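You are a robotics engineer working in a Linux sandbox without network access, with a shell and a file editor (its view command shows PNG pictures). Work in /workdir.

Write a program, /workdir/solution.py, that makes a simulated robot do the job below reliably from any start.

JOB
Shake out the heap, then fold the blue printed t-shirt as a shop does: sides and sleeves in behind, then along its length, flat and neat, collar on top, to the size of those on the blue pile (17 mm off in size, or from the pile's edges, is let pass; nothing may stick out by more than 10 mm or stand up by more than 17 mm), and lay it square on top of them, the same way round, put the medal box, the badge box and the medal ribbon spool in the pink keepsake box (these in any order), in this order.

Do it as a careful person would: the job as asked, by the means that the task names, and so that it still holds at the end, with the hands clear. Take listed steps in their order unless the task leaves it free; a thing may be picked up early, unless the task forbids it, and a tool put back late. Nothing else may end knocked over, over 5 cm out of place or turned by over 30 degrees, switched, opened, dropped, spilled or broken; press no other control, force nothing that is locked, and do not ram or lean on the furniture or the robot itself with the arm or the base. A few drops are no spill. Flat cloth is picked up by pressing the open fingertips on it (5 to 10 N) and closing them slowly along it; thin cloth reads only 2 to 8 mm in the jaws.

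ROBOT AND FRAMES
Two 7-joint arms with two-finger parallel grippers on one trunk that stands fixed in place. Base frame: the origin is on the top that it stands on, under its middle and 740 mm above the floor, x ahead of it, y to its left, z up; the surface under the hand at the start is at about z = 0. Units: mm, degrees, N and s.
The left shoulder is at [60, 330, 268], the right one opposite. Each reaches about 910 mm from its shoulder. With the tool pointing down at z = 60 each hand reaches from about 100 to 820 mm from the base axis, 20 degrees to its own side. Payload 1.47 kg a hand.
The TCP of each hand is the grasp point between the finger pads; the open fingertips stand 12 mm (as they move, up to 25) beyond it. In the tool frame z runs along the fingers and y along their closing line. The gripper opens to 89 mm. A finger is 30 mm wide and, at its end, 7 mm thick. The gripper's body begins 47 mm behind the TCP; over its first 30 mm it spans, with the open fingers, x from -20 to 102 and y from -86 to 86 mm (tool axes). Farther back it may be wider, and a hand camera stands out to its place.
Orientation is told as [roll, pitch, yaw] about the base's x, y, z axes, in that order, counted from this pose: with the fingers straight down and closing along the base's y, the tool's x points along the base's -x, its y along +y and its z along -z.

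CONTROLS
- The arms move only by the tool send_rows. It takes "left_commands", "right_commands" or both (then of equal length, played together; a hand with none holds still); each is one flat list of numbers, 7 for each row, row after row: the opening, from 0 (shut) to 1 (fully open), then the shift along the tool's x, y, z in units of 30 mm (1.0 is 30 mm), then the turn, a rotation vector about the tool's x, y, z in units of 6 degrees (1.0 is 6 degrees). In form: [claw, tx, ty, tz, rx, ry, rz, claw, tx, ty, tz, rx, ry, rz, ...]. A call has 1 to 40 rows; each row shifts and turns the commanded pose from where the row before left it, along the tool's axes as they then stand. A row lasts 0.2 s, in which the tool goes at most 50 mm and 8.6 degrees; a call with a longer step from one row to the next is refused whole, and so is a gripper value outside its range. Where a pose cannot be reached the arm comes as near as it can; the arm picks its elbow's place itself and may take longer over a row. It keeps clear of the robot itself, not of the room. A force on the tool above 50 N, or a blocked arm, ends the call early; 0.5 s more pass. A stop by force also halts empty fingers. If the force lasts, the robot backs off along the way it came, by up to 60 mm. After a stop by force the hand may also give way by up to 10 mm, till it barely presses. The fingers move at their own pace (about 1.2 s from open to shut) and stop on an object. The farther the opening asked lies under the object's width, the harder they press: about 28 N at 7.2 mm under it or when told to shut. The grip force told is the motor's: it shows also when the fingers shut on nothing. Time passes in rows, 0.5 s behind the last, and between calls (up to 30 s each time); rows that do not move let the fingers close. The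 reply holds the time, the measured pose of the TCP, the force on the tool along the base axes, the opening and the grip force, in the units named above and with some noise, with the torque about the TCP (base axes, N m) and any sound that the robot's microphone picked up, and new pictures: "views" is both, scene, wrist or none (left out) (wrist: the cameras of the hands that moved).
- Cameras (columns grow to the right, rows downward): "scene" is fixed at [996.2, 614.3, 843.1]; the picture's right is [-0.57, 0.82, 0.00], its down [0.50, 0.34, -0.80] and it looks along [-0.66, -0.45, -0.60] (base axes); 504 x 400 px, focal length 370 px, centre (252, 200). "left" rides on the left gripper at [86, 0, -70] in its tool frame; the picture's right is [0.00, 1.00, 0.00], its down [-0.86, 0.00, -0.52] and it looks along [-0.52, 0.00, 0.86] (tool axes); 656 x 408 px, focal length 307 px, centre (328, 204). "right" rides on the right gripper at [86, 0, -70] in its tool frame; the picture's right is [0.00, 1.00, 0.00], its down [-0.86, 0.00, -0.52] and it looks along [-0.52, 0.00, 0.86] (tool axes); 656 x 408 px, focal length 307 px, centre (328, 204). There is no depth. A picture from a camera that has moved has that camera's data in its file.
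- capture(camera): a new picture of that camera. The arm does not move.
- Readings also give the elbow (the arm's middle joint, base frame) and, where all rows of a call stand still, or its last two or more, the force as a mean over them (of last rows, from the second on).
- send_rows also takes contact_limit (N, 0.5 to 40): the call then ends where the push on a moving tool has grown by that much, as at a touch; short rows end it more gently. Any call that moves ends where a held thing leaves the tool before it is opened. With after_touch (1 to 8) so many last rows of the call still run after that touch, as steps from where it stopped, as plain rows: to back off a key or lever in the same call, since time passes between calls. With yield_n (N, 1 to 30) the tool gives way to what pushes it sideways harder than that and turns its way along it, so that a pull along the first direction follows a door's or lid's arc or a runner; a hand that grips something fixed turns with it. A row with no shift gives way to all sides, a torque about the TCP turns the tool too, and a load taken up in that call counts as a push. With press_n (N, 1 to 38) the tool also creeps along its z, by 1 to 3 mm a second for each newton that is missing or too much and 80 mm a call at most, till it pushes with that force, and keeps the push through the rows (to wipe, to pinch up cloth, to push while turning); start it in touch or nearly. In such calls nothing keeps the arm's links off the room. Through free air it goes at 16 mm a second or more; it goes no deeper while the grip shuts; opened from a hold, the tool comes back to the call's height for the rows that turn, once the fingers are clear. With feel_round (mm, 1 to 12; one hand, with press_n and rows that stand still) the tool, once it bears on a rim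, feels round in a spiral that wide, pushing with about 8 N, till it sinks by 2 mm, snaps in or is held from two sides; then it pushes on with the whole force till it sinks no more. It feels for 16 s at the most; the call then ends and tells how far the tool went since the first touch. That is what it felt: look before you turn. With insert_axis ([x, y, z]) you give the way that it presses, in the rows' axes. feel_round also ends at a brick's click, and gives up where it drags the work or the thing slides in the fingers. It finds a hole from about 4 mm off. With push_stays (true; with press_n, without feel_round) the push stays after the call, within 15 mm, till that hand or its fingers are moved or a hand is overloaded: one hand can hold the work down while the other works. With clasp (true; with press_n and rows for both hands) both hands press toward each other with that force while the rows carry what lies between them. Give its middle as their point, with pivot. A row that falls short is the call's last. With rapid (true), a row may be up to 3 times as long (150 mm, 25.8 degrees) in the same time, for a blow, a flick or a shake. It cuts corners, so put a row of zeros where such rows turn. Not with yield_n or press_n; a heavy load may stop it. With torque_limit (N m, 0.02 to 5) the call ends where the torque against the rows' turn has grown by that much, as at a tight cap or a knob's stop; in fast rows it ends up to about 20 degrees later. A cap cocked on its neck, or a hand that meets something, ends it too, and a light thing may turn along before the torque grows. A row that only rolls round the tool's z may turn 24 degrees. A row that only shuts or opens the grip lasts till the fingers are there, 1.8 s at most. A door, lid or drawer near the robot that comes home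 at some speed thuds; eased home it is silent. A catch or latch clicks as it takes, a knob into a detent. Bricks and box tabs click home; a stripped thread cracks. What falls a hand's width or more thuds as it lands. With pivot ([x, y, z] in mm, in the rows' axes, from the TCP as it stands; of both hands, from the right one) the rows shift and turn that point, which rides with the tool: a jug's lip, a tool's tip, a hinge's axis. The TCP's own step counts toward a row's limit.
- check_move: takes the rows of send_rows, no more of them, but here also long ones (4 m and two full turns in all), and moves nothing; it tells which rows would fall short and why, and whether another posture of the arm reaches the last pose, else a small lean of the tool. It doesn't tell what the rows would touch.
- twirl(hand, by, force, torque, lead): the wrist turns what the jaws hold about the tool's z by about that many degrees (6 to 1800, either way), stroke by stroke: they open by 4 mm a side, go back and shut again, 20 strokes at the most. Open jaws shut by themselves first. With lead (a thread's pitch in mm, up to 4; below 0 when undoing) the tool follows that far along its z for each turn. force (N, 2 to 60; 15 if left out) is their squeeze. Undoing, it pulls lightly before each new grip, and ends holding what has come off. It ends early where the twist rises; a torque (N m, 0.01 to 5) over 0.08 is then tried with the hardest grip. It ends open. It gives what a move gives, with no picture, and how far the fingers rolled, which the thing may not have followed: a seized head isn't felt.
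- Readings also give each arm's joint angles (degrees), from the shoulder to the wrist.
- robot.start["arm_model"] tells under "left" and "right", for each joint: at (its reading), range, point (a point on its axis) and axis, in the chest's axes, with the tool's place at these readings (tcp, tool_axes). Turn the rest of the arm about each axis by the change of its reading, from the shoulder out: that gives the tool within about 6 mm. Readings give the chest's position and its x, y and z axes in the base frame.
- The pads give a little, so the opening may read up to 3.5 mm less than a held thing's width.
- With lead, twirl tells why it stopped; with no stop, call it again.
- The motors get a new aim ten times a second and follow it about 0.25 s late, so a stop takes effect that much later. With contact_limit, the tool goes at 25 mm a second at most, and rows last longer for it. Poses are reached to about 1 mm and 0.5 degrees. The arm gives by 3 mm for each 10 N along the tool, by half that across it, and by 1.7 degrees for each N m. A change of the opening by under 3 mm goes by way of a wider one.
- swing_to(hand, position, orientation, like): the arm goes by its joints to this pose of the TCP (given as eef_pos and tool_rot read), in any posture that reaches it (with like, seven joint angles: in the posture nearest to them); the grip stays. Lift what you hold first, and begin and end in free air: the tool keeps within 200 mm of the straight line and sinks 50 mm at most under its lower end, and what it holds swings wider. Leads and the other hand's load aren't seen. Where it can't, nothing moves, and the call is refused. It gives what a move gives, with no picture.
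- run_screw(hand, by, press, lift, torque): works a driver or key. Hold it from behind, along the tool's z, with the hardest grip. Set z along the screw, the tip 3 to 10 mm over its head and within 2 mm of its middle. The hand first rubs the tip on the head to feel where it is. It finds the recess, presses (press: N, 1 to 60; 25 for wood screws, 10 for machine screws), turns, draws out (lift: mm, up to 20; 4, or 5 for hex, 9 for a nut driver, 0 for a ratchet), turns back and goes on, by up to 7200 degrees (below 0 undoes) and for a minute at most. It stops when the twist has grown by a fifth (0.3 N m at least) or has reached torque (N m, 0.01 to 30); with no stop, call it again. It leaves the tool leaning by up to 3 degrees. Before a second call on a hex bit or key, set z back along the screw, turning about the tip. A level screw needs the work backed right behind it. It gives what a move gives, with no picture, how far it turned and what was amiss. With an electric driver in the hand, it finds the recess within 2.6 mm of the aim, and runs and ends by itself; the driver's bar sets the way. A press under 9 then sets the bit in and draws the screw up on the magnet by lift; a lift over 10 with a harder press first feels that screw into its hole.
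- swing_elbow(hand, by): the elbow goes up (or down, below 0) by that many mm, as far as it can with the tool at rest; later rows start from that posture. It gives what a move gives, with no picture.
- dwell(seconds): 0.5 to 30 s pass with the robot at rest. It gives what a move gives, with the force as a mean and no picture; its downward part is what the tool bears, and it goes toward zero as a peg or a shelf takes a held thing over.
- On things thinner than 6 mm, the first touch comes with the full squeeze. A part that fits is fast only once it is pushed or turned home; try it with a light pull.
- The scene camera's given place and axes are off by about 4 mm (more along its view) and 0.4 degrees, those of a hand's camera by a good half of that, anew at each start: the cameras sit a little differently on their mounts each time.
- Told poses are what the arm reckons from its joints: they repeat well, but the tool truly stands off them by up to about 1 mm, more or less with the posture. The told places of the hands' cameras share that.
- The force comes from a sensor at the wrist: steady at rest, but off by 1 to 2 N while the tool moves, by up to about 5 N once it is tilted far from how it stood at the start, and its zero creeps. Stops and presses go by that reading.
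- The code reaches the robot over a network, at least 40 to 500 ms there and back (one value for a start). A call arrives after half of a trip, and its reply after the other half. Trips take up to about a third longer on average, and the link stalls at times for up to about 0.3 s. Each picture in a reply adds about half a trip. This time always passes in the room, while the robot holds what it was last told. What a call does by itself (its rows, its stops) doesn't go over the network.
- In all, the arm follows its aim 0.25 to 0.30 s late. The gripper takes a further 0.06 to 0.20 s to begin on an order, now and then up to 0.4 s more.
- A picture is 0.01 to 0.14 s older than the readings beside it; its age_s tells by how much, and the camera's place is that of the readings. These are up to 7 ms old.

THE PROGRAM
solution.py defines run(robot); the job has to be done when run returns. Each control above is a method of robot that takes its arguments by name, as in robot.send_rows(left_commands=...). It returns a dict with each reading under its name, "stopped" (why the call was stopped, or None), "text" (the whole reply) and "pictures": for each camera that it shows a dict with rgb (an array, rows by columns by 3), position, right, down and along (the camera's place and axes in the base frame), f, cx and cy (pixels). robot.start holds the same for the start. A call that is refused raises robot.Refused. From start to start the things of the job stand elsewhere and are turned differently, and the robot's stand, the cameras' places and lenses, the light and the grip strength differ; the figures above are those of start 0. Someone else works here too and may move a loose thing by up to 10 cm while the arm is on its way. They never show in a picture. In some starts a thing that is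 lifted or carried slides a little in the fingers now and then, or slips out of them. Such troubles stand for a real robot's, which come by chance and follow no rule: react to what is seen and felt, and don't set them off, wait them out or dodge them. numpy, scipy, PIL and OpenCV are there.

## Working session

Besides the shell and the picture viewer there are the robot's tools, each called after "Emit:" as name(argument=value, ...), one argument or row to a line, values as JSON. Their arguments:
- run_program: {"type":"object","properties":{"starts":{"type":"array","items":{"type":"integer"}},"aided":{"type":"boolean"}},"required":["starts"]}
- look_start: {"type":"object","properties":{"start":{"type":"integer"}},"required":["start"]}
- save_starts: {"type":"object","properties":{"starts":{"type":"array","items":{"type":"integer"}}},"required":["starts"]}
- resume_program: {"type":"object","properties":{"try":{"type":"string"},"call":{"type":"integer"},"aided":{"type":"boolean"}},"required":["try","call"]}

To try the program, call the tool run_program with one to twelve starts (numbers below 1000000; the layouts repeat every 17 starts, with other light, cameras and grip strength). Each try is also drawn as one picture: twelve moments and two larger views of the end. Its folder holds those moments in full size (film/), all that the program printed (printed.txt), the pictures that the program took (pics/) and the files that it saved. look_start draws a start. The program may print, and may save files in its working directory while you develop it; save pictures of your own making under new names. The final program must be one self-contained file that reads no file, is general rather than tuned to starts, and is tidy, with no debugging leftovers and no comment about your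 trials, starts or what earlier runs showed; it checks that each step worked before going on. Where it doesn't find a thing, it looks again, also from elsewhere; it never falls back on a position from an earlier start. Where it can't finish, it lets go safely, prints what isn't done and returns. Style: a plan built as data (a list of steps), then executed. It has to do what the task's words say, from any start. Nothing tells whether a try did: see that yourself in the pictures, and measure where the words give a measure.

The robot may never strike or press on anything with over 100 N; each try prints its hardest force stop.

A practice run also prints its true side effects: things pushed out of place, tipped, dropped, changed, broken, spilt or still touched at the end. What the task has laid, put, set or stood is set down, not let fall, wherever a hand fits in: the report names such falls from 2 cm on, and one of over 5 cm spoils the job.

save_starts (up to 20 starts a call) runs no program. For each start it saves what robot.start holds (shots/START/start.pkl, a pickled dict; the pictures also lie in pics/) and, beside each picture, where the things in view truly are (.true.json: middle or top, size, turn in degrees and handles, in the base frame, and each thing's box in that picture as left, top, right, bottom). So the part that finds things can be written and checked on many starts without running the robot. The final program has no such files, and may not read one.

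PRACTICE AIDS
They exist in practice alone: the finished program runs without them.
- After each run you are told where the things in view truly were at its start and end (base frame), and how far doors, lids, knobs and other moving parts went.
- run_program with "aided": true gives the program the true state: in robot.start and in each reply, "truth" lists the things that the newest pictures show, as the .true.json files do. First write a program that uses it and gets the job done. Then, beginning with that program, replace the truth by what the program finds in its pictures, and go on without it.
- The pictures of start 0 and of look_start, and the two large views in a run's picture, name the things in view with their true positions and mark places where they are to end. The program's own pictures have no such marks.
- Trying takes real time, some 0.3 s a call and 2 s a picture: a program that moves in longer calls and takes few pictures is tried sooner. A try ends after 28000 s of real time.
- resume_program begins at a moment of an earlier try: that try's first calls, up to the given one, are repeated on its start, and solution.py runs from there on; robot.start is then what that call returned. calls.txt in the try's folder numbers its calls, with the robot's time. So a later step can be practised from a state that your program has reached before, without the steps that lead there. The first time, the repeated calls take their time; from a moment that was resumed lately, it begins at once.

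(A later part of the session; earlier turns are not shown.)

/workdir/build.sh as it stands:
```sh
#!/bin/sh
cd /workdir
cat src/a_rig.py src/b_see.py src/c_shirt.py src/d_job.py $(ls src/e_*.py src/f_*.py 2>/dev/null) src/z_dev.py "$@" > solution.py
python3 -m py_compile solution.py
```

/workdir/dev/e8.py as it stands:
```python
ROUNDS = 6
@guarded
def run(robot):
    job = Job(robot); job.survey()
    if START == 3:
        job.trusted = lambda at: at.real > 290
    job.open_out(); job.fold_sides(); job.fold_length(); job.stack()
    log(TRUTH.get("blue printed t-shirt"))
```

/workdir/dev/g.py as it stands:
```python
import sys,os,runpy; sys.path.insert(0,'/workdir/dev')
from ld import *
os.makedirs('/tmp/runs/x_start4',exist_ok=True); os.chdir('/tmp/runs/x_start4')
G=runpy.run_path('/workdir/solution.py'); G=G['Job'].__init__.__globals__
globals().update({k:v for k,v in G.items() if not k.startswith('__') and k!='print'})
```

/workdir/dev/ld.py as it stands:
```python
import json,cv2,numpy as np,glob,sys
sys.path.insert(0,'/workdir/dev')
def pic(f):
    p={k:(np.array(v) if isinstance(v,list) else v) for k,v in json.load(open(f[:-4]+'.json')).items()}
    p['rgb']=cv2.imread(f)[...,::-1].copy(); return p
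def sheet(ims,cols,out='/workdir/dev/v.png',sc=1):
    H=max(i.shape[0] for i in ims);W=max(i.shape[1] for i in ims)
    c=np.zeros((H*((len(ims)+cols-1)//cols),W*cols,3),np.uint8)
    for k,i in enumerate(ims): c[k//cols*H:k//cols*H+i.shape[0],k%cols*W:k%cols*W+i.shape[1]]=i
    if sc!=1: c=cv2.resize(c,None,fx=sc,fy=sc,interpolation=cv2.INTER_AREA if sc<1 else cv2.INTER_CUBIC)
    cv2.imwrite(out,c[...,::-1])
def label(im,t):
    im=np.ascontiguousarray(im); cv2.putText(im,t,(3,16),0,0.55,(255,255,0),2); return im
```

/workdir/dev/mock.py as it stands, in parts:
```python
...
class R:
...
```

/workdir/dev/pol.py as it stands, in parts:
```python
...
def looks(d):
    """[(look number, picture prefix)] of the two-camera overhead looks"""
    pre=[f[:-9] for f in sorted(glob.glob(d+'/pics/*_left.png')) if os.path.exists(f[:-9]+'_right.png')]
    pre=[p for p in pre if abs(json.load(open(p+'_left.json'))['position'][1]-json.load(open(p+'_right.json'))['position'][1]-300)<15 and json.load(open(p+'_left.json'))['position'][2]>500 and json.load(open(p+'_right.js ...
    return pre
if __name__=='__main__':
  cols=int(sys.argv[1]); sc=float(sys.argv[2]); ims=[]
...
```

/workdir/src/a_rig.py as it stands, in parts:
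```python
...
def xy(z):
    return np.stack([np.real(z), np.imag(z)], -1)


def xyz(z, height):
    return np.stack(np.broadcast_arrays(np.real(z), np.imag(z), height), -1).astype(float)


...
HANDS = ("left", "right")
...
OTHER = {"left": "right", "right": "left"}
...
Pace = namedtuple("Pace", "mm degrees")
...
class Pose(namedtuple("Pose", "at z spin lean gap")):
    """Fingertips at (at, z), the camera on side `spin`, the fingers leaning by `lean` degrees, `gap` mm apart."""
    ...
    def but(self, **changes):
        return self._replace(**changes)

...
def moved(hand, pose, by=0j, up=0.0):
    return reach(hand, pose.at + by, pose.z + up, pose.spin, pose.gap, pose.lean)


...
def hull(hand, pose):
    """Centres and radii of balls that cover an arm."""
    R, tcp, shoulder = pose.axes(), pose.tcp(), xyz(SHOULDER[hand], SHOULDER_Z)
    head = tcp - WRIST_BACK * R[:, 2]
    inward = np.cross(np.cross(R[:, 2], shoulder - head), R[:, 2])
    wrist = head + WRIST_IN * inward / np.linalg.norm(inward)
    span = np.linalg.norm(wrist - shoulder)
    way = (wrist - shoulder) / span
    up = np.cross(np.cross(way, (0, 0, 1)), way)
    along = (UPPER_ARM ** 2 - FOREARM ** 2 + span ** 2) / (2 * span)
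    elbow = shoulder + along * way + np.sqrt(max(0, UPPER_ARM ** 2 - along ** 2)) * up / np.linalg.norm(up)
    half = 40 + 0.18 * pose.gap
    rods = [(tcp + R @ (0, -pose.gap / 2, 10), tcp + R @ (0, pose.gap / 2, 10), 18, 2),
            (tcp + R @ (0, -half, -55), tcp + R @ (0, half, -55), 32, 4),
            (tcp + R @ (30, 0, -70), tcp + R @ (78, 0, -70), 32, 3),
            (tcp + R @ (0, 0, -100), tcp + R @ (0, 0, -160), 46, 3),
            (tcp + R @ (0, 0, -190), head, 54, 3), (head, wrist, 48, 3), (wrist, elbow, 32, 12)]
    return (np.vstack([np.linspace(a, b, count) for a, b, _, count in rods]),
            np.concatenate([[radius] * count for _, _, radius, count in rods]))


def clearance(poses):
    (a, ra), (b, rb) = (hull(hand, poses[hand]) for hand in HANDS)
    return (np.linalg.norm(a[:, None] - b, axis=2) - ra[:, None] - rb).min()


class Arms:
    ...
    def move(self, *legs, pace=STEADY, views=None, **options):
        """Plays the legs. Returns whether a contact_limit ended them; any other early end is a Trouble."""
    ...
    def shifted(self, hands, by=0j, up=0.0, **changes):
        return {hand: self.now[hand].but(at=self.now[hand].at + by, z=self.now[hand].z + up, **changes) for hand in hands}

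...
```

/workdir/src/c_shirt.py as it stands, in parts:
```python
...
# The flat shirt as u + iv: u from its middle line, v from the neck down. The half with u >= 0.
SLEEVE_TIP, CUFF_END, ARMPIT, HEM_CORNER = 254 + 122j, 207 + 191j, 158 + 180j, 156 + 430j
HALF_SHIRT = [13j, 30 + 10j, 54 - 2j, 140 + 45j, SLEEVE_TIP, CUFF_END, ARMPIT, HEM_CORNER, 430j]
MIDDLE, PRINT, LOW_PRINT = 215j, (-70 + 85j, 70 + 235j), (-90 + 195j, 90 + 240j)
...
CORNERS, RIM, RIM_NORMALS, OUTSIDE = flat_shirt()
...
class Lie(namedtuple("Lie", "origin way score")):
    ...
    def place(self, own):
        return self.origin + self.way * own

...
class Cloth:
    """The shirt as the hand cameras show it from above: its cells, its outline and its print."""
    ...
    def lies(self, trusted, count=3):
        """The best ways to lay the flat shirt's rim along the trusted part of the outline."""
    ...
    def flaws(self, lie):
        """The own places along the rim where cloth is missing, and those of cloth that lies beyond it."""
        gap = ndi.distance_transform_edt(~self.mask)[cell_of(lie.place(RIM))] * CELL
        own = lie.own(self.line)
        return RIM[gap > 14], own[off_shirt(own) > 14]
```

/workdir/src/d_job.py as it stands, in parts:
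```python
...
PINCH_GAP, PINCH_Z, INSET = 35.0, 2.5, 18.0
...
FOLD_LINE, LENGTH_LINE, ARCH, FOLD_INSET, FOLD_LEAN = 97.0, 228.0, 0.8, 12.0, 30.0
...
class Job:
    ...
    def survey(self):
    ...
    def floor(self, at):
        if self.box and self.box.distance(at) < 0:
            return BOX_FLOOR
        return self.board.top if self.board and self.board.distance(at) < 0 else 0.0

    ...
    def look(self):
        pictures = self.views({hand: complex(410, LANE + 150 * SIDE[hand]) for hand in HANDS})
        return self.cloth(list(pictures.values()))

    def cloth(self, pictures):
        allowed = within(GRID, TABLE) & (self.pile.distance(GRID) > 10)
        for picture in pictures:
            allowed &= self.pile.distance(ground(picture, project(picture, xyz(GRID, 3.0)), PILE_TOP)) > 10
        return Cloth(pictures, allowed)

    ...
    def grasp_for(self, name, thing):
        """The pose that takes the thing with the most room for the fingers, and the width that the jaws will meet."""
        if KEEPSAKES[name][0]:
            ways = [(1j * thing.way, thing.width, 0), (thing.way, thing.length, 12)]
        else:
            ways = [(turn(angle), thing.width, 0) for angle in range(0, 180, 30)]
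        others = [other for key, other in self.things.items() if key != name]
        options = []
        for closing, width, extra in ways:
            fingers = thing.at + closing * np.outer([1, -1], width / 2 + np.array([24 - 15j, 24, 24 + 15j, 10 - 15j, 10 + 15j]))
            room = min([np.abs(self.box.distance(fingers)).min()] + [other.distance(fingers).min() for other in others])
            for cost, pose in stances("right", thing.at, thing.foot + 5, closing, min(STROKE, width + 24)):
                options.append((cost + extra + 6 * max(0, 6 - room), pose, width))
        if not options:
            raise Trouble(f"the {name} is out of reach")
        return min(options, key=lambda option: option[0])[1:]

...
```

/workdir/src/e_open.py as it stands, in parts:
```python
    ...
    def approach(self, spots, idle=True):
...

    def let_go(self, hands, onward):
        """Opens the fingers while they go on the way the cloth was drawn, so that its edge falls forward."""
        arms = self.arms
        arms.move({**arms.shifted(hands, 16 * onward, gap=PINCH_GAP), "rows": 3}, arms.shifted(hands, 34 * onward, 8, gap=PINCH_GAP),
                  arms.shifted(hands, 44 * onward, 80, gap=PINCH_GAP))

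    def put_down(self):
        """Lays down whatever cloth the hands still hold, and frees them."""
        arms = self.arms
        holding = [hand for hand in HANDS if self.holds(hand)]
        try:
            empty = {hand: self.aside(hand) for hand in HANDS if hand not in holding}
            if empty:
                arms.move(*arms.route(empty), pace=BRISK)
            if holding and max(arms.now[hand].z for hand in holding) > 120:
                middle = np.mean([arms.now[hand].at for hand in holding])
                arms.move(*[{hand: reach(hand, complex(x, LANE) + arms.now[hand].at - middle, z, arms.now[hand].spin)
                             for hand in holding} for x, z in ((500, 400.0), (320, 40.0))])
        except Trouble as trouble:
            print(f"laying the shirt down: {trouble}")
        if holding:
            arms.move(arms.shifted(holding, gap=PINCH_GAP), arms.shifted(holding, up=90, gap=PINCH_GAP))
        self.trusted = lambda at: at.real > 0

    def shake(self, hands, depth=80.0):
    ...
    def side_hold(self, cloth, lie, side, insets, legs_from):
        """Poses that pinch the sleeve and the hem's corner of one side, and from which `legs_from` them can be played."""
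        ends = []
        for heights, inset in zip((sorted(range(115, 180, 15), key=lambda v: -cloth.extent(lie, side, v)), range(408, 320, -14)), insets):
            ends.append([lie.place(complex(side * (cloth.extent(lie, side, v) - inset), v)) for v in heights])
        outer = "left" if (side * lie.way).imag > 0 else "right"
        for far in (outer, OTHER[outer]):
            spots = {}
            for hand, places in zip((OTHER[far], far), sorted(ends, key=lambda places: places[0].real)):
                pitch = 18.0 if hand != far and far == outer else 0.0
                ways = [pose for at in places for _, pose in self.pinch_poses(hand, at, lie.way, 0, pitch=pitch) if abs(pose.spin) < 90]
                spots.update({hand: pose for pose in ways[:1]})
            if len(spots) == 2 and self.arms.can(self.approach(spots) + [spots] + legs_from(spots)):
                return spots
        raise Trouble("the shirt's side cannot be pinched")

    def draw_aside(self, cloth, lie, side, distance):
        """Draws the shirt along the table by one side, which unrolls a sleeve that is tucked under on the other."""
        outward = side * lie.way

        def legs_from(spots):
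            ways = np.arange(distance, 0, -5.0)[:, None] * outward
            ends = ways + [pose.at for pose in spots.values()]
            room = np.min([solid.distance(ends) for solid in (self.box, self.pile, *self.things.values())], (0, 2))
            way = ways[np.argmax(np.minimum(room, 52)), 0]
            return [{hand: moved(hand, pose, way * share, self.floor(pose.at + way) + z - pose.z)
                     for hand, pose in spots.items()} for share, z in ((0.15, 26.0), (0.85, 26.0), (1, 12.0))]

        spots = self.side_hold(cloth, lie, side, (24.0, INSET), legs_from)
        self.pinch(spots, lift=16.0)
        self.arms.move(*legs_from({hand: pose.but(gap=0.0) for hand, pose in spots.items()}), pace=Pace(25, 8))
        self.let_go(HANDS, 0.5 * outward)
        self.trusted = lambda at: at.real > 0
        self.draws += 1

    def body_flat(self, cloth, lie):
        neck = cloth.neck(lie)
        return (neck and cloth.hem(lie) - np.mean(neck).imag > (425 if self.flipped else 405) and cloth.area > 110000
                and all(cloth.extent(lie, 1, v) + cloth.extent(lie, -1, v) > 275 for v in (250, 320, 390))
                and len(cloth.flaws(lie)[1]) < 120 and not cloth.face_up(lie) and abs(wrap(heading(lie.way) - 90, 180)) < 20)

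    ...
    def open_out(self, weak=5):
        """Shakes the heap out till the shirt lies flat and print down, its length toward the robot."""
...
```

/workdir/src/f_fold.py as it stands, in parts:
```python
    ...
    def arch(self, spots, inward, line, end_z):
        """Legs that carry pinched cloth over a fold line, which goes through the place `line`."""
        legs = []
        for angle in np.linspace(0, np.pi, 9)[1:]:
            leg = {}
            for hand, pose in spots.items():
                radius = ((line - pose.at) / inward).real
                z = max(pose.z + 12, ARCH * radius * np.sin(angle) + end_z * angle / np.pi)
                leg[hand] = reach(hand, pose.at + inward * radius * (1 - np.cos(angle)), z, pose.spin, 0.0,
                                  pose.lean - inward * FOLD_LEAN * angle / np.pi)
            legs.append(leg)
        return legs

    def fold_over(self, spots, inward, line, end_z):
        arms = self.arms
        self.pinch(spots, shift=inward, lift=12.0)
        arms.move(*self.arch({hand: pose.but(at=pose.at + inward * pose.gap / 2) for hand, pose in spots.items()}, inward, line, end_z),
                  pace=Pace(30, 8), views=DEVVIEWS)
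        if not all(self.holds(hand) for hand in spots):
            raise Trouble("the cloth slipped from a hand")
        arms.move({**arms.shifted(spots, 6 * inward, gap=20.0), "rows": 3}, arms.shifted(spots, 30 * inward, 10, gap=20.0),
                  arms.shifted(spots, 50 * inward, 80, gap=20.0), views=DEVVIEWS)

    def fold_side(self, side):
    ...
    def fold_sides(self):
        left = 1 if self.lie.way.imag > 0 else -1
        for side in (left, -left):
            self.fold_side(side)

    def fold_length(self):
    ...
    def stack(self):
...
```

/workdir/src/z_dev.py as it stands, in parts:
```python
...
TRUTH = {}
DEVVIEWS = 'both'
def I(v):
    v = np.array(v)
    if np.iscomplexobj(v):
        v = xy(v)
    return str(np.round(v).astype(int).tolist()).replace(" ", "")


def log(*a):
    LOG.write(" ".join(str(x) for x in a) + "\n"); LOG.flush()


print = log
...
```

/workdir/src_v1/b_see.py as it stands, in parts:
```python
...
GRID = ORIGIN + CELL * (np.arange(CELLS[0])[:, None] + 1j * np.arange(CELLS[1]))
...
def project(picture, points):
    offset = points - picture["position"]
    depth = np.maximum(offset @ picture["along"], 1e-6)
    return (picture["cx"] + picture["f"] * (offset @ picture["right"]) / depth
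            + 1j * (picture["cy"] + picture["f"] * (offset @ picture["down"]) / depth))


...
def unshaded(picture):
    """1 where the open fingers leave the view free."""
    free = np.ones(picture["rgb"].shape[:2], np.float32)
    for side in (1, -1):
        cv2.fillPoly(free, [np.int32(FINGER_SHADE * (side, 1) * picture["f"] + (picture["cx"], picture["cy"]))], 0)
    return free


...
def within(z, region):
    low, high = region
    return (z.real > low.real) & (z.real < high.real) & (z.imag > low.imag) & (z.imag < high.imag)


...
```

```bash
cd /workdir && cat > dev/outl.py <<'E'
from g import *
import sys
ims=[]
for d,p in (('011_start4','115'),('011_start4','139'),('012_start3',None)):
    import pol
    if p is None: p=pol.looks('/workdir/runs/'+d)[-1]
    else: p=f'/workdir/runs/{d}/pics/{p}'
    ps=[pic(p+f'_{h}.png') for h in HANDS]
    c=Cloth(ps,within(GRID,(60-470j,700+345j)))
    l=c.lies(lambda a:a.real>0)[0]
    # render in own frame, 1mm/px
    U=np.arange(-280,280)[None,:]+1j*np.arange(-30,460)[:,None]
    W=l.place(U); out=0;n=0
    for q in ps:
        px=project(q,xyz(W,3.0))-(.5+.5j)
        m=cv2.remap(unshaded(q),px.real.astype(np.float32),px.imag.astype(np.float32),1)>.99
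        out=out+cv2.remap(q['rgb'],px.real.astype(np.float32),px.imag.astype(np.float32),1)*m[...,None].astype(float); n=n+m
    im=np.ascontiguousarray((out/np.maximum(n,1)[...,None]).astype(np.uint8))
    cv2.polylines(im,[np.int32(xy(CORNERS+280+30j))],True,(255,0,0),1)
    for u in range(-250,251,50): cv2.line(im,(u+280,0),(u+280,8),(255,255,0),1)
    for v in range(0,451,50): cv2.line(im,(0,v+30),(8,v+30),(255,255,0),1)
    own=l.own(c.line); ap=cv2.approxPolyDP(np.float32(xy(own)),5,True)[:,0]; print(d,np.round(ap).astype(int).tolist())
    ims.append(im)
sheet(ims,3)
E
cd dev && python3 outl.py
```

```text
Traceback (most recent call last):
  File "/workdir/dev/outl.py", line 10, in <module>
    l=c.lies(lambda a:a.real>0)[0]
      ~~~~~~^^^^^^^^^^^^^^^^^^^
  File "/workdir/solution.py", line 1268, in wrapped
    if after: after(self, r, *a, **k)
              ~~~~~^^^^^^^^^^^^^^^^^^
  File "/workdir/solution.py", line 1280, in _lies
    SHOT[2] = r[0]; m, b = c.flaws(r[0]); log("LIE", [(int(l.score), int(heading(l.way))) for l in r[:3]], I(r[0].origin), "up" if c.face_up(r[0]) else "down", "beyond", len(b), "neck", I(c.neck(r[0]) or 0), "hem", I(np.nan_to_num(c.hem(r[0]))), "ext", I([[c.extent(r[0], s, v) for s in (1, -1)] for v in (50, 130, 250, 320, 390)])); draw()
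                                                                                                                                                                                                                                                                                                                                              ~~~~^^
  File "/workdir/solution.py", line 1252, in draw
    im = np.ascontiguousarray(np.clip(cloth.rgb * 150, 0, 255).astype(np.uint8))
                                      ^^^^^^^^^
AttributeError: 'NoneType' object has no attribute 'rgb'
```

```bash
cd /workdir && sed -i 's/^def _lies(c, r, \*a, \*\*k):\n    if r:/XX/; s/^    if r:$/    if r and SHOT[1] is c:/' src/z_dev.py && ./build.sh dev/e8.py && cd dev && python3 outl.py
```

```text
011_start4 [[234, 89], [239, 100], [199, 174], [156, 173], [157, 305], [148, 430], [-113, 429], [-147, 422], [-157, 307], [-150, 207], [-162, 192], [-194, 207], [-227, 173], [-242, 141], [-224, 107], [-200, 82], [-130, 41], [-67, 16], [-13, 27], [39, 4], [157, 39]]
011_start4 [[246, 102], [247, 113], [200, 179], [162, 180], [159, 346], [150, 432], [-111, 436], [-145, 429], [-161, 336], [-169, 181], [-207, 189], [-240, 127], [-240, 105], [-216, 74], [-57, -1], [6, 14], [48, -5], [170, 45]]
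012_start3 [[-150, 426], [-161, 376], [-149, 191], [-178, 193], [-192, 176], [-187, 132], [-150, 65], [-121, 50], [-86, 47], [-46, 25], [-6, 38], [55, 27], [84, 44], [144, 43], [228, 105], [229, 113], [186, 170], [147, 173], [156, 324], [149, 423], [22, 434]]
```

View /workdir/dev/v.png

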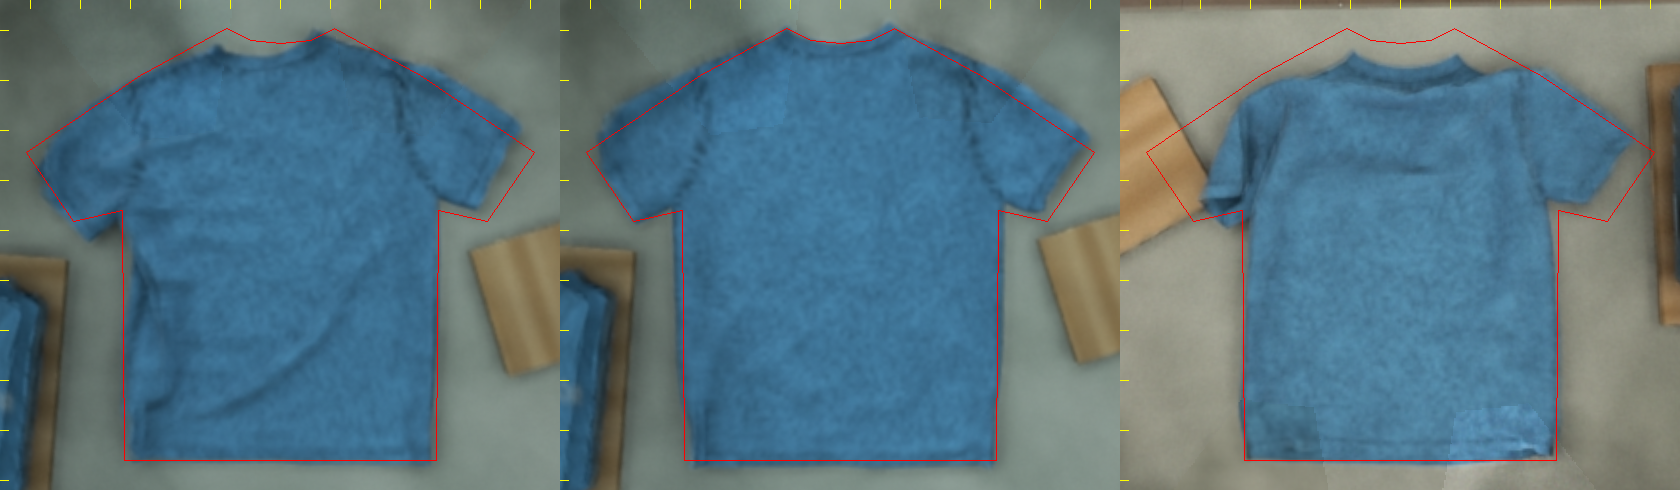

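```bash
cd /workdir && python3 - <<'E'
import re
def sub(f,a,b):
    s=open(f).read(); assert a in s,(f,a); open(f,'w').write(s.replace(a,b,1))
sub('src/c_shirt.py','254 + 122j, 207 + 191j, 158 + 180j, 156 + 430j','248 + 113j, 205 + 187j, 160 + 180j, 154 + 430j')
sub('src/c_shirt.py','140 + 45j, SLEEVE','150 + 44j, SLEEVE')
sub('src/a_rig.py','(wrist, elbow, 32, 12)]','(wrist, elbow, 32, 12),\n            (elbow, shoulder, 50, 6)]')
E
./build.sh dev/e8.py; grep -n "#1[1-9] \|#2[0-2] " runs/012_start3/log.txt | cut -c1-330; sed -n 60,68p runs/012_start3/calls.txt
cd dev; cat > t1.py <<'E'
from g import *
L=Pose(260-225j,20,0,18+0j,35.); R=Pose(542-246j,20,0,0j,35.)
for z in (20,45,70,93,120):
    print(z, round(clearance({'left':L.but(z=z),'right':R.but(z=z)})), [round(clearance({'left':L.but(z=z,at=L.at+d*1j),'right':R.but(z=z,at=R.at+d*1j)})) for d in (30,60,90)])
E
python3 t1.py
```

```text
15:  #11 look:670 t158 w972 |l [402,230,472] F[0,0,0] g88.6 e-60 |r [399,-70,474] F[0,0,0] g88.9 e-16 
18:  #12 check side_hold:1041 every row is in reach
20:  #13 pinch:823 t163 w991 |l [259,-45,30] F[0,0,0] g34.9 e149 |r [542,-66,28] F[0,0,1] g35.3 e256 
21:  #14 pinch:829 t169 w1057 |l [258,-45,47] F[0,0,0] g2.9 e135 |r [542,-65,45] F[0,0,0] g4.3 e248 
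22:  #15 draw_aside:1059 t171 w1079 |l [260,-206,37] F[0,0,1] g2.9 e194 |r [543,-228,46] F[0,0,0] g4.3 e217 
23:  #16 let_go:839 t173 w1098 |l [260,-225,67] F[0,0,0] g34.6 e188 |r [542,-246,90] F[0,1,0] g34.6 e188  !! left hand out of reach, approached as far as the arm can: row 5 (row 5: the arm would meet the other arm; short by 15.0 mm and 0.0 degrees)
25:  #17 put_down:849 t174 w1104 |l [260,-225,72] F[0,0,0] g34.6 e187 |r [543,-247,132] F[0,1,0] g34.6 e166  !! left hand out of reach, approached as far as the arm can: row 1 (row 1: the arm would meet the other arm; short by 47.0 mm and 0.0 degrees)
27:  #18 look:670 t175 w1107 |l [260,-224,80] F[0,0,0] g34.6 e186 |r [542,-246,154] F[0,0,0] g34.6 e158  !! left hand out of reach, approached as far as the arm can: row 1 (row 1: the arm would meet the other arm; short by 43.0 mm and 0.0 degrees)
29:  #19 put_down:849 t177 w1109 |l [260,-225,86] F[0,0,0] g34.6 e185 |r [543,-246,164] F[0,0,0] g34.6 e152  !! left hand out of reach, approached as far as the arm can: row 1 (row 1: the arm would meet the other arm; short by 41.0 mm and 0.0 degrees)
31:  #20 look:670 t178 w1112 |l [260,-225,90] F[0,0,0] g34.6 e184 |r [543,-247,170] F[0,0,0] g34.6 e151  !! left hand out of reach, approached as far as the arm can: row 1 (row 1: the arm would meet the other arm; short by 40.0 mm and 0.0 degrees)
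33:  #21 put_down:849 t179 w1113 |l [260,-225,91] F[0,0,0] g34.6 e183 |r [543,-247,172] F[0,0,0] g34.6 e151  !! left hand out of reach, approached as far as the arm can: row 1 (row 1: the arm would meet the other arm; short by 40.0 mm and 0.0 degrees)
35:  #22 look:670 t180 w1117 |l [260,-225,94] F[0,0,0] g34.6 e183 |r [543,-247,174] F[0,0,0] g34.6 e150  !! left hand out of reach, approached as far as the arm can: row 1 (row 1: the arm would meet the other arm; short by 40.0 mm and 0.0 degrees)
60 162.7 s send_rows
61 168.8 s send_rows
62 171.3 s send_rows
63 173.3 s send_rows
64 174.4 s send_rows
65 175.4 s send_rows
66 176.6 s send_rows
67 177.5 s send_rows
68 178.7 s send_rows
20 34 [55, 77, 97]
45 30 [49, 70, 92]
70 23 [44, 66, 88]
93 20 [41, 64, 86]
120 21 [40, 61, 81]
```

```bash
cd /workdir && sed -i 's/(elbow, shoulder, 50, 6)/(elbow, shoulder, 80, 6)/' src/a_rig.py && python3 - <<'E'
def sub(f,a,b):
    s=open(f).read(); assert a in s,(f,a); open(f,'w').write(s.replace(a,b,1))
f='src/e_open.py'
sub(f,'''    def let_go(self, hands, onward):
        """Opens the fingers while they go on the way the cloth was drawn, so that its edge falls forward."""
        arms = self.arms
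        arms.move({**arms.shifted(hands, 16 * onward, gap=PINCH_GAP), "rows": 3}, arms.shifted(hands, 34 * onward, 8, gap=PINCH_GAP),
                  arms.shifted(hands, 44 * onward, 80, gap=PINCH_GAP))
''','''    def release_legs(self, poses, onward, gap=PINCH_GAP):
        """The fingers open while they go on the way the cloth was drawn, so that its edge falls forward."""
        return [{**{hand: pose.but(at=pose.at + by * onward, z=pose.z + up, gap=gap) for hand, pose in poses.items()}, "rows": rows}
                for by, up, rows in ((16, 0, 3), (34, 8, 1), (44, 80, 1))]

    def let_go(self, hands, onward):
        self.arms.move(*self.release_legs(self.arms.shifted(hands), onward))
''')
sub(f,'''            way = ways[np.argmax(np.minimum(room, 52)), 0]
            return [{hand: moved(hand, pose, way * share, self.floor(pose.at + way) + z - pose.z)
                     for hand, pose in spots.items()} for share, z in ((0.15, 26.0), (0.85, 26.0), (1, 12.0))]
''','''            way = ways[np.argmax(np.minimum(room, 52)), 0]
            legs = [{hand: moved(hand, pose, way * share, self.floor(pose.at + way) + z - pose.z)
                     for hand, pose in spots.items()} for share, z in ((0.15, 26.0), (0.85, 26.0), (1, 12.0))]
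            return legs + self.release_legs(legs[-1], 0.5 * outward)
''')
sub(f,'''        self.let_go(HANDS, 0.5 * outward)
        self.trusted = lambda at: at.real > 0
        self.draws += 1''','''        self.trusted = lambda at: at.real > 0
        self.draws, self.flipped = self.draws + 1, False''')
sub(f,'(425 if self.flipped else 405)','(420 if self.flipped else 395)')
sub(f,'len(cloth.flaws(lie)[1]) < 120','len(cloth.flaws(lie)[1]) < 150')
E
cat > dev/e8.py <<'E'

ROUNDS = 6
@guarded
def run(robot):
    job = Job(robot); job.survey(); job.flipped = False; job.draws = 3
    job.open_out(); job.fold_sides(); job.fold_length(); job.stack()
    log(TRUTH.get("blue printed t-shirt"))
E
./build.sh dev/e8.py; cd dev; cat >> t1.py <<'E'
print(clearance({'left':Pose(310-245j,100,0,18+0j,35.),'right':Pose(588-197j,100,0,0j,35.)}), clearance({'left':Pose(410+230j,450,0,24+0j,89.),'right':Pose(410-70j,450,0,24+0j,89.)}))
E
python3 t1.py; cd ..; python3 dev/pol.py 7 0.75 011_start4 012_start3; tail -n 30 /tmp/runs/pol_start4/log.txt | grep -v "^  #" | cut -c1-250
```

```text
20 4 [25, 47, 67]
45 0 [19, 40, 62]
70 -7 [14, 36, 58]
93 -10 [11, 34, 56]
120 -9 [10, 31, 51]
-16.223232347069512 123.95999999999998
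Wed Dec 23 16:25:46 2026Traceback (most recent call last):
  File "/workdir/dev/pol.py", line 17, in <module>
    mock.W=3; r=mock.R(n%17,[P(d+'/pics/001')]); G['SPY']=G['Spy'](r); job=G['Job'](G['SPY']); job.survey(); job.things={}
                             ~^^^^^^^^^^^^^^^
  File "/workdir/dev/pol.py", line 16, in <lambda>
    P=lambda p:{h:pic(p+f'_{h}.png') for h in ('left','right')}
                  ~~~^^^^^^^^^^^^^^^
  File "/workdir/dev/ld.py", line 4, in pic
    p={k:(np.array(v) if isinstance(v,list) else v) for k,v in json.load(open(f[:-4]+'.json')).items()}
                                                                         ~~~~^^^^^^^^^^^^^^^^
FileNotFoundError: [Errno 2] No such file or directory: '/workdir/runs/011_start4/pics/001_left.json'
```

```bash
cd /workdir && grep "draw_aside\|let_go" runs/011_start4/log.txt | cut -c1-200; sed -i "s#r=mock.R(n%17,\[P(d+'/pics/001')\])#r=mock.R(n%17,[P(looks0(d))])#" dev/pol.py && sed -i "s#^if __name__=='__main__':#def looks0(d):\n    return [f[:-9] for f in sorted(glob.glob(d+'/pics/*_left.png')) if os.path.exists(f[:-9]+'_right.png') and abs(json.load(open(f))['position'][1] if 0 else json.load(open(f[:-4]+'.json'))['position'][1]-400)<8][0]\nif __name__=='__main__':#" dev/pol.py; python3 dev/pol.py 7 0.75 011_start4 012_start3; tail -n 40 /tmp/runs/pol_start4/log.txt | grep -v "^  #" | cut -c1-250
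```

```text
PINCH draw_aside l [310,-67] z7 spin -0 lean 18 own [184,130] r [588,-19] z2 spin -0 lean 0 own [134,408]
  #7 draw_aside:1059 t209 w1322 |l [302,-217,35] F[0,0,0] g4.4 e181 |r [586,-169,36] F[0,0,0] g4.4 e250 
  #8 let_go:839 t212 w1346 |l [301,-239,115] F[0,0,0] g34.4 e169 |r [586,-190,117] F[0,0,0] g35.2 e213 
PINCH draw_aside r [329,167] z7 spin -0 lean 18 own [-212,145] l [592,93] z2 spin -0 lean 0 own [-140,408]
  #13 draw_aside:1059 t227 w1455 |l [592,229,36] F[0,0,0] g4.8 e242 |r [320,302,36] F[0,0,0] g3.6 e199 
  #14 let_go:839 t229 w1465 |l [592,251,116] F[0,0,0] g34.4 e207 |r [320,325,115] F[0,0,0] g35.2 e183 
  #22 let_go:839 t256 w1586 |l [653,230,118] F[0,0,0] g34.8 e251 |r [652,-30,120] F[0,0,0] g35.2 e293 
PINCH draw_aside l [381,-91] z7 spin 1 lean 18 own [187,175] r [612,-34] z2 spin 1 lean 0 own [135,408]
  #27 draw_aside:1059 t269 w1682 |l [376,-229,43] F[0,0,0] g4.4 e204 |r [614,-172,36] F[0,0,0] g3.2 e274 
  #28 let_go:839 t271 w1709 |l [376,-251,123] F[0,0,0] g34.4 e192 |r [615,-194,118] F[0,0,0] g34.8 e239 
PINCH draw_aside r [314,173] z7 spin 3 lean 18 own [-229,115] l [611,99] z2 spin 3 lean 0 own [-139,408]
  #33 draw_aside:1059 t287 w1833 |l [602,239,35] F[0,0,0] g4.8 e252 |r [298,311,36] F[0,0,0] g3.6 e211 
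  #34 let_go:839 t289 w1851 |l [602,262,116] F[0,0,0] g34.8 e216 |r [296,334,116] F[0,0,0] g34.8 e192 
  #42 let_go:839 t317 w2115 |l [653,231,117] F[0,0,0] g34.8 e254 |r [653,-30,120] F[0,0,0] g34.4 e305 
Wed Dec 23 16:25:56 2026
LOOK 1 call 2 area 135964 own [[555,110,2],[482,93,1],[429,202,1],[531,32,1]] neck [383,126,2] top 113.0 open 0.2
LIE [(567, -90), (472, -85), (400, -179)] [184,122] down beyond 44 neck [[58,-7],[-41,-2]] hem 433 ext [[196,157],[211,183],[159,145],[156,152],[153,155]]
LOOK 2 call 4 area 141968 own [[555,110,2],[482,93,1],[429,202,1],[531,32,1]] neck [383,126,2] top 113.0 open 0.2
LIE [(682, -90), (468, 178), (279, 0)] [184,-41] down beyond 37 neck [[45,-5],[-61,6]] hem 433 ext [[197,172],[202,234],[156,154],[157,157],[155,158]]
LOOK 3 call 6 area 141368 own [[555,110,2],[482,93,1],[429,202,1],[531,32,1]] neck [383,126,2] top 113.0 open 0.2
LIE [(730, -90), (398, -176), (263, 122)] [189,92] down beyond 18 neck [[51,7],[-54,15]] hem 430 ext [[184,160],[238,235],[161,148],[158,156],[151,152]]
LOOK 4 call 8 area 137180 own [[555,110,2],[482,93,1],[429,202,1],[531,32,1]] neck [383,126,2] top 113.0 open 0.2
LIE [(766, -88), (426, -87), (319, -87)] [201,91] down beyond 0 neck [[53,2],[-51,4]] hem 430 ext [[174,166],[199,191],[161,159],[159,159],[155,157]]
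LOOK 5 call 10 area 146784 own [[555,110,2],[482,93,1],[429,202,1],[531,32,1]] neck [383,126,2] top 113.0 open 0.2
LIE [(804, -87), (404, -84), (264, 59)] [213,-56] down beyond 0 neck [[55,-7],[-51,-5]] hem 431 ext [[185,184],[208,243],[167,160],[165,157],[152,156]]
LOOK 6 call 12 area 149968 own [[555,110,2],[482,93,1],[429,202,1],[531,32,1]] neck [383,126,2] top 113.0 open 0.2
LIE [(820, -89), (262, -176), (226, 123)] [203,93] down beyond 34 neck [[55,-7],[-49,-5]] hem 431 ext [[193,194],[243,235],[164,164],[161,161],[154,152]]
```

View /workdir/dev/v.png

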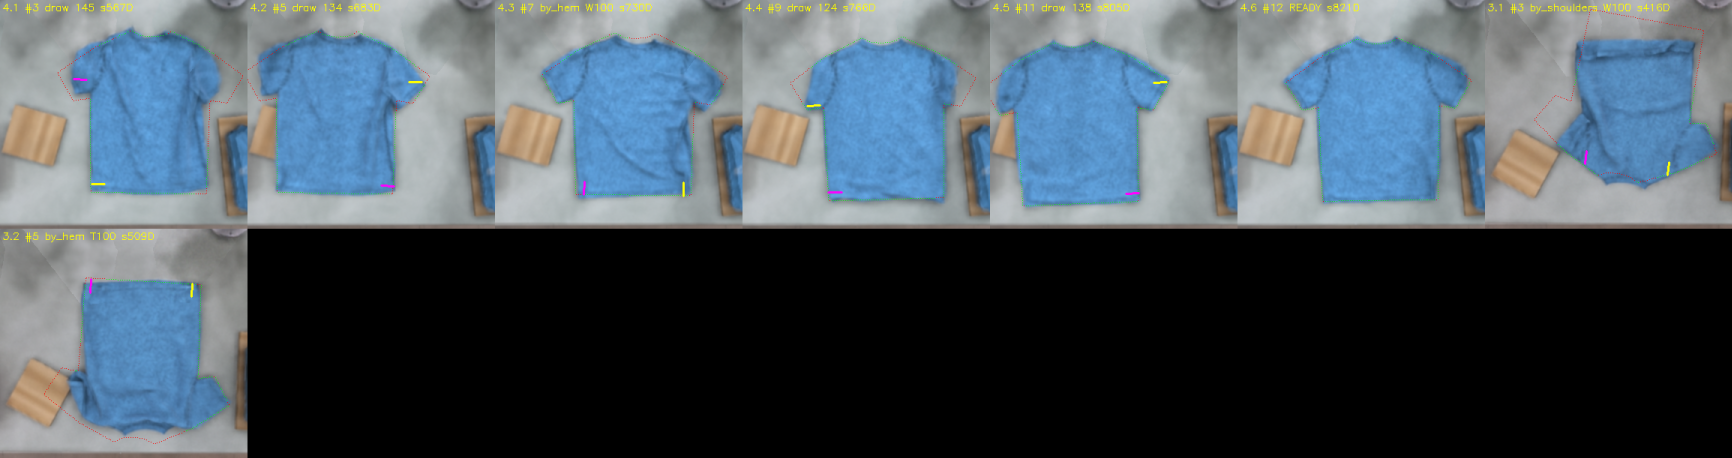

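Emit:
resume_program(
  try="011_start4",
  call=85,
  aided=true,
)

```text
start 4: the program ran to its end; ended at 240 s after 4 calls; force stops 0; side effects: none; picture: runs/013_start4/film.png
truly, at the start (base frame, mm): blue printed t-shirt middle [475.0, 102.0, 33.0], its own corners (two of the hem, then the upper outer ends) [[555.0, 110.0, 2.0], [482.0, 93.0, 1.0], [429.0, 202.0, 1.0], [531.0, 32.0, 1.0]], the middle of its top edge [383.0, 126.0, 2.0], 20% lying open; medal box middle [486.0, -226.0, 19.0], turned 164.0 degrees; keepsake box top [536.0, -364.0, 4.0], turned 90.0 degrees; badge box middle [417.0, -206.0, 20.0], turned 164.0 degrees; medal ribbon spool middle [473.0, -141.0, 21.0], turned 164.0 degrees; folded blue t-shirt middle [537.0, 420.0, 39.0], turned 97.0 degrees; folded blue t-shirt middle [535.0, 417.0, 18.0], turned 95.0 degrees; shirt board middle [534.0, 418.0, 4.0], turned 96.0 degrees; keepsake board middle [461.0, -183.0, 4.0], turned 164.0 degrees; pink keepsake box middle [536.0, -364.0, 23.0], turned 90.0 degrees
truly, at the end (base frame, mm): blue printed t-shirt middle [399.0, 95.0, 4.0], its own corners (two of the hem, then the upper outer ends) [[604.0, 244.0, 2.0], [624.0, -51.0, 2.0], [287.0, -144.0, 6.0], [321.0, 315.0, 3.0]], the middle of its top edge [219.0, 97.0, 2.0], 93% lying open; medal box middle [312.0, -413.0, 11.0], turned 88.0 degrees; keepsake box top [536.0, -364.0, 4.0], turned 90.0 degrees; badge box middle [393.0, -410.0, 12.0], turned 90.0 degrees; medal ribbon spool middle [350.0, -361.0, 13.0], turned 170.0 degrees
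```

```bash
cd /workdir; cat runs/013_start4/log.txt | cut -c1-330
```

```text
Wed Dec 23 16:28:00 2026
  #1 survey:634 t234 w238 |l [460,400,451] F[0,0,0] g88.8 e-44 |r [461,-230,453] F[0,0,0] g88.8 e-30 
  #2 find_board:681 t236 w242 |r [421,-188,403] F[0,0,0] g88.8 e-63 
  #3 look:671 t238 w246 |l [400,230,472] F[0,0,0] g88.8 e-68 |r [400,-69,473] F[0,0,0] g88.8 e-12 
LOOK 1 call 3 area 141808 own [[604,244,2],[624,-51,2],[287,-144,6],[321,315,3]] neck [219,97,2] top 26.0 open 0.93
LIE [(942, -91), (696, -84), (446, -99)] [193,92] down beyond 0 neck [[51,3],[-54,12]] hem 428 ext [[188,169],[236,236],[159,149],[156,158],[149,155]]
  #4 look:671 t240 w249 |l [400,230,472] F[0,0,0] g88.8 e-67 |r [400,-70,473] F[0,0,0] g88.8 e-12 
LOOK 2 call 4 area 141800 own [[604,244,2],[624,-51,2],[287,-144,6],[321,315,3]] neck [219,97,2] top 26.0 open 0.93
LIE [(949, -90)] [193,91] down beyond 7 neck [[51,4],[-55,13]] hem 428 ext [[189,167],[235,236],[160,149],[157,157],[150,153]]
Traceback (most recent call last):
  File "solution.py", line 1243, in run
    fn(SPY)
    ~~^^^^^
  File "solution.py", line 1299, in run
    job.open_out(); job.fold_sides(); job.fold_length(); job.stack()
                    ~~~~~~~~~~~~~~^^
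  File "solution.py", line 1149, in fold_sides
    self.fold_side(side)
    ~~~~~~~~~~~~~~^^^^^^
  File "solution.py", line 1142, in fold_side
    spots = self.side_hold(cloth, lie, side, (18.0, 8.0), lambda spots: self.arch(spots, inward, line, 14.0))
  File "solution.py", line 1046, in side_hold
    raise Trouble("the shirt's side cannot be pinched")
<run_path>.Trouble: the shirt's side cannot be pinched

END t 239.7 wall 250
```

```bash
cd /workdir && cat dev/mock.py; ls runs/013_start4/pics
```

```text
"""dry run: kinematic stand-in that replays stored pictures, to catch coding errors and over-long rows"""
import sys,os,pickle,runpy,numpy as np,json
sys.path.insert(0,'/workdir/dev')
from ld import pic
from base import orient,angles,Rot
class R:
    class Refused(Exception): pass
    def __init__(s,n,pics):
        s.start=pickle.load(open(f'/workdir/shots/{n}/start.pkl','rb'))
        s.start['truth']=json.load(open(f'/workdir/shots/{n}/pics/000_scene.true.json'))['things']
        s.r=dict(s.start); s.pics=pics; s.k=0
    def check_move(s,**k):
        for c in k.values(): assert len(c)<=280,len(c)
        return dict(text='every row is in reach')
    def send_rows(s,left_commands=None,right_commands=None,views=None,rapid=False,**k):
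        r=dict(s.r); hs=[]
        assert not (rapid and 'contact_limit' in k)
        if left_commands and right_commands: assert len(left_commands)==len(right_commands)
        for h,c in (('left',left_commands),('right',right_commands)):
            if not c: continue
            c=np.array(c).reshape(-1,7); assert len(c)<=40; hs.append(h)
            p=np.array(r[h+'_eef_pos']);Q=orient(*r[h+'_tool_rot'])
            for w in c:
                assert 0<=w[0]<=1 and np.linalg.norm(w[1:4])*30<=(150 if rapid else 50) and np.linalg.norm(w[4:])*6<=(25.8 if rapid else 8.6),w
                p=p+Q@w[1:4]*30;Q=Q@Rot.from_rotvec(np.radians(w[4:]*6)).as_matrix()
            r[h+'_eef_pos']=list(p);r[h+'_tool_rot']=list(angles(Q));r[h+'_gripper_width']=max(W,88.8*w[0]);n=len(c)
        r['time_s']=round(r['time_s']+.6+.2*n,1); r['pictures']={}
        if views=='wrist':
            P=s.pics[min(s.k,len(s.pics)-1)]; s.k+=1; r['pictures']={h:P[h] for h in hs}
        s.r=r; return r
    def dwell(s,seconds): return s.r
if __name__=='__main__':
    n=int(sys.argv[1]); W=float(sys.argv[2]); os.makedirs(f'/tmp/runs/mock_start{n}',exist_ok=True)
    pics=[{h:pic(f'/workdir/{a}_{h}.png') for h in ('left','right')} for a in sys.argv[3:]]
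    os.chdir(f'/tmp/runs/mock_start{n}')
    r=R(n,pics); runpy.run_path('/workdir/solution.py')['run'](r); print('ok, robot time',r.r['time_s'])
117_left.json
117_left.png
117_right.json
117_right.png
118_left.json
118_left.png
118_right.json
118_right.png
119_right.json
119_right.png
120_left.json
120_left.png
120_right.json
120_right.png
122_left.json
122_left.png
122_right.json
122_right.png
```

```bash
cd /workdir && cat > dev/t2.py <<'E'
from g import *
import mock
P=lambda p:{h:pic(p+f'_{h}.png') for h in ('left','right')}
d='/workdir/runs/013_start4/pics/'
mock.W=3; r=mock.R(4,[P(d+'118')]); G['SPY']=G['Spy'](r); job=Job(G['SPY']); job.survey()
r.pics=[P(d+'122')]; cloth=job.look(); lie=cloth.lies(job.trusted)[0]; job.lie=lie
for side in (1,-1):
    inward, line = -side * lie.way, lie.place(side * FOLD_LINE)
    def can(legs):
        print(side,[ (I(l.get('left',Pose(0,0,0,0,0)).at),I(l.get('right',Pose(0,0,0,0,0)).at),round(clearance({**job.arms.now,**{h:l[h] for h in HANDS if h in l}}))) for l in legs]); return False
    job.arms.can=can
    try: job.side_hold(cloth, lie, side, (18.0, 8.0), lambda spots: job.arch(spots, inward, line, 14.0))
    except Trouble as t: print(t)
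E
cd dev; python3 t2.py
```

```text
1 [('[305,-139]', '[599,-53]', 15), ('[305,-139]', '[599,-53]', 29), ('[305,-139]', '[599,-53]', 44), ('[305,-129]', '[599,-50]', 41), ('[305,-100]', '[599,-41]', 52), ('[306,-57]', '[599,-27]', 78), ('[307,-6]', '[600,-11]', 108), ('[308,45]', '[600,5]', 119), ('[308,88]', '[600,19]', 120), ('[309,116]', '[600,28]', 129), ('[309,126]', '[600,31]', 132)]
1 [('[599,-53]', '[305,-139]', 155), ('[599,-53]', '[305,-139]', 156), ('[599,-53]', '[305,-139]', 156), ('[599,-50]', '[305,-129]', 145), ('[599,-41]', '[305,-100]', 120), ('[599,-27]', '[306,-57]', 84), ('[600,-11]', '[307,-6]', 42), ('[600,5]', '[308,45]', 5), ('[600,19]', '[308,88]', -2), ('[600,28]', '[309,116]', 24), ('[600,31]', '[309,126]', 35)]
the shirt's side cannot be pinched
-1 [('[604,233]', '[327,308]', -26), ('[604,233]', '[327,308]', -9), ('[604,233]', '[327,308]', 5), ('[604,229]', '[327,299]', -7), ('[603,218]', '[326,273]', -14), ('[603,202]', '[326,234]', 8), ('[603,183]', '[325,187]', 43), ('[603,164]', '[324,141]', 88), ('[602,147]', '[324,102]', 121), ('[602,137]', '[323,76]', 133), ('[602,133]', '[323,67]', 142)]
-1 [('[327,308]', '[604,233]', 23), ('[327,308]', '[604,233]', 23), ('[327,308]', '[604,233]', 23), ('[327,299]', '[604,229]', 23), ('[326,273]', '[603,218]', 13), ('[326,234]', '[603,202]', -1), ('[325,187]', '[603,183]', -14), ('[324,141]', '[603,164]', -19), ('[324,102]', '[602,147]', -19), ('[323,76]', '[602,137]', -43), ('[323,67]', '[602,133]', -56)]
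the shirt's side cannot be pinched
```

```bash
cd /workdir && sed -i 's/(elbow, shoulder, 80, 6)/(elbow, shoulder, 40, 6)/' src/a_rig.py && python3 - <<'E'
def sub(f,a,b):
    s=open(f).read(); assert a in s,(f,a); open(f,'w').write(s.replace(a,b,1))
f='src/e_open.py'
sub(f,'''        for far in (outer, OTHER[outer]):
            spots = {}''','''        options = []
        for far in HANDS:
            spots = {}''')
sub(f,'''            if len(spots) == 2 and self.arms.can(self.approach(spots) + [spots] + legs_from(spots)):
                return spots
''','''            options += [spots] * (len(spots) == 2)
        for spots in sorted(options, key=lambda spots: -min(clearance({**spots, **leg}) for leg in legs_from(spots))):
            if self.arms.can(self.approach(spots) + [spots] + legs_from(spots)):
                return spots
''')
f='src/f_fold.py'
sub(f,'''            legs.append(leg)
        return legs
''','''            legs.append(leg)
        return legs + self.release_legs(legs[-1], 0.6 * inward, 20.0)
''')
sub(f,'''        arms.move(*self.arch({hand: pose.but(at=pose.at + inward * pose.gap / 2) for hand, pose in spots.items()}, inward, line, end_z),
                  pace=Pace(30, 8), views=DEVVIEWS)
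''','''        legs = self.arch({hand: pose.but(at=pose.at + inward * pose.gap / 2) for hand, pose in spots.items()}, inward, line, end_z)
        arms.move(*legs[:4], pace=Pace(30, 8), views=DEVVIEWS)
        arms.move(*legs[4:-3], pace=Pace(30, 8), views=DEVVIEWS)
''')
sub(f,'''        arms.move({**arms.shifted(spots, 6 * inward, gap=20.0), "rows": 3}, arms.shifted(spots, 30 * inward, 10, gap=20.0),
                  arms.shifted(spots, 50 * inward, 80, gap=20.0), views=DEVVIEWS)
''','''        arms.move(*legs[-3:], views=DEVVIEWS)
''')
E
./build.sh dev/e8.py; cd dev; python3 t2.py; cd ..; R=runs/013_start4/pics; python3 dev/mock.py 4 3 $R/118 $R/118 $R/122 $R/122 $R/122 dev/syn/strip dev/syn/pack; grep -v "^  #" /tmp/runs/mock_start4/log.txt | cut -c1-250
```

```text
1 [('[305,-139]', '[599,-53]', 36), ('[305,-139]', '[599,-53]', 69), ('[305,-139]', '[599,-53]', 84), ('[305,-129]', '[599,-50]', 81), ('[305,-100]', '[599,-41]', 82), ('[306,-57]', '[599,-27]', 101), ('[307,-6]', '[600,-11]', 108), ('[308,45]', '[600,5]', 119), ('[308,88]', '[600,19]', 120), ('[309,116]', '[600,28]', 129), ('[309,126]', '[600,31]', 132), ('[309,136]', '[601,40]', 132), ('[309,147]', '[601,51]', 132), ('[309,153]', '[601,57]', 132)]
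1 [('[599,-53]', '[305,-139]', 155), ('[599,-53]', '[305,-139]', 156), ('[599,-53]', '[305,-139]', 156), ('[599,-50]', '[305,-129]', 145), ('[599,-41]', '[305,-100]', 120), ('[599,-27]', '[306,-57]', 84), ('[600,-11]', '[307,-6]', 42), ('[600,5]', '[308,45]', 5), ('[600,19]', '[308,88]', -2), ('[600,28]', '[309,116]', 24), ('[600,31]', '[309,126]', 55), ('[601,40]', '[309,136]', 55), ('[601,51]', '[309,147]', 52), ('[601,57]', '[309,153]', 21)]
the shirt's side cannot be pinched
-1 [('[410,300]', '[410,-140]', 264), ('[604,233]', '[327,308]', 14), ('[604,233]', '[327,308]', 31), ('[604,233]', '[327,308]', 45), ('[604,229]', '[327,299]', 33), ('[603,218]', '[326,273]', 26), ('[603,202]', '[326,234]', 48), ('[603,183]', '[325,187]', 72), ('[603,164]', '[324,141]', 104), ('[602,147]', '[324,102]', 121), ('[602,137]', '[323,76]', 133), ('[602,133]', '[323,67]', 142), ('[602,123]', '[323,57]', 143), ('[602,112]', '[323,47]', 144), ('[602,106]', '[323,41]', 141)]
-1 [('[327,308]', '[604,233]', 23), ('[327,308]', '[604,233]', 23), ('[327,308]', '[604,233]', 23), ('[327,299]', '[604,229]', 23), ('[326,273]', '[603,218]', 13), ('[326,234]', '[603,202]', -1), ('[325,187]', '[603,183]', -14), ('[324,141]', '[603,164]', -19), ('[324,102]', '[602,147]', -19), ('[323,76]', '[602,137]', -43), ('[323,67]', '[602,133]', -56), ('[323,57]', '[602,123]', -57), ('[323,47]', '[602,112]', -59), ('[323,41]', '[602,106]', -65)]
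the shirt's side cannot be pinched
ok, robot time 65.0
Wed Dec 23 16:34:09 2026
LOOK 1 call 3 area 141800 own [[555,110,2],[482,93,1],[429,202,1],[531,32,1]] neck [383,126,2] top 113.0 open 0.2
LIE [(940, -90), (664, -84), (422, -100)] [193,93] down beyond 0 neck [[52,4],[-54,12]] hem 428 ext [[189,168],[236,236],[160,149],[156,158],[149,154]]
LOOK 2 call 4 area 141800 own [[555,110,2],[482,93,1],[429,202,1],[531,32,1]] neck [383,126,2] top 113.0 open 0.2
LIE [(949, -90)] [193,91] down beyond 7 neck [[51,4],[-56,13]] hem 428 ext [[189,167],[235,236],[160,149],[157,157],[150,153]]
PINCH fold_over r [325,308] z7 spin -1 lean 18 own [-218,130] l [603,233] z2 spin -1 lean 0 own [-146,408]
LOOK 3 call 11 area 141800 own [[555,110,2],[482,93,1],[429,202,1],[531,32,1]] neck [383,126,2] top 113.0 open 0.2
LIE [(605, -90)] [192,93] down beyond 13 neck [[53,5],[-54,14]] hem 429 ext [[189,162],[237,234],[161,147],[159,156],[152,151]]
PINCH fold_over l [304,-139] z7 spin -1 lean 18 own [231,115] r [598,-53] z2 spin -1 lean 0 own [142,408]
LOOK 4 call 18 area 80132 own [[555,110,2],[482,93,1],[429,202,1],[531,32,1]] neck [383,126,2] top 113.0 open 0.2
LIE [(319, -87)] [190,101] down beyond 0 neck [[53,0],[-53,-2]] hem 431 ext [[96,94],[97,94],[95,94],[95,95],[96,94]]
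PINCH fold_over l [606,180] z4 spin 92 lean 6 own [-64,419] r [610,52] z4 spin -88 lean 6 own [64,419]
LOOK 5 call 24 area 41860 own [[555,110,2],[482,93,1],[429,202,1],[531,32,1]] neck [383,126,2] top 113.0 open 0.2
PINCH stack l [407,108] z2 spin 92 lean 0
{'name': 'blue printed t-shirt', 'centre': [475.0, 102.0, 33.0], 'corners': [[578.0, 56.0, 2.0], [486.0, 206.0, 7.0], [362.0, 127.0, 4.0], [447.0, 20.0, 11.0]], 'top_z': 113.0, 'own_corners': [[555.0, 110.0, 2.0], [482.0, 93.0, 1.0], [429.0, 202.0, 1
END t 65.0 wall 3
```

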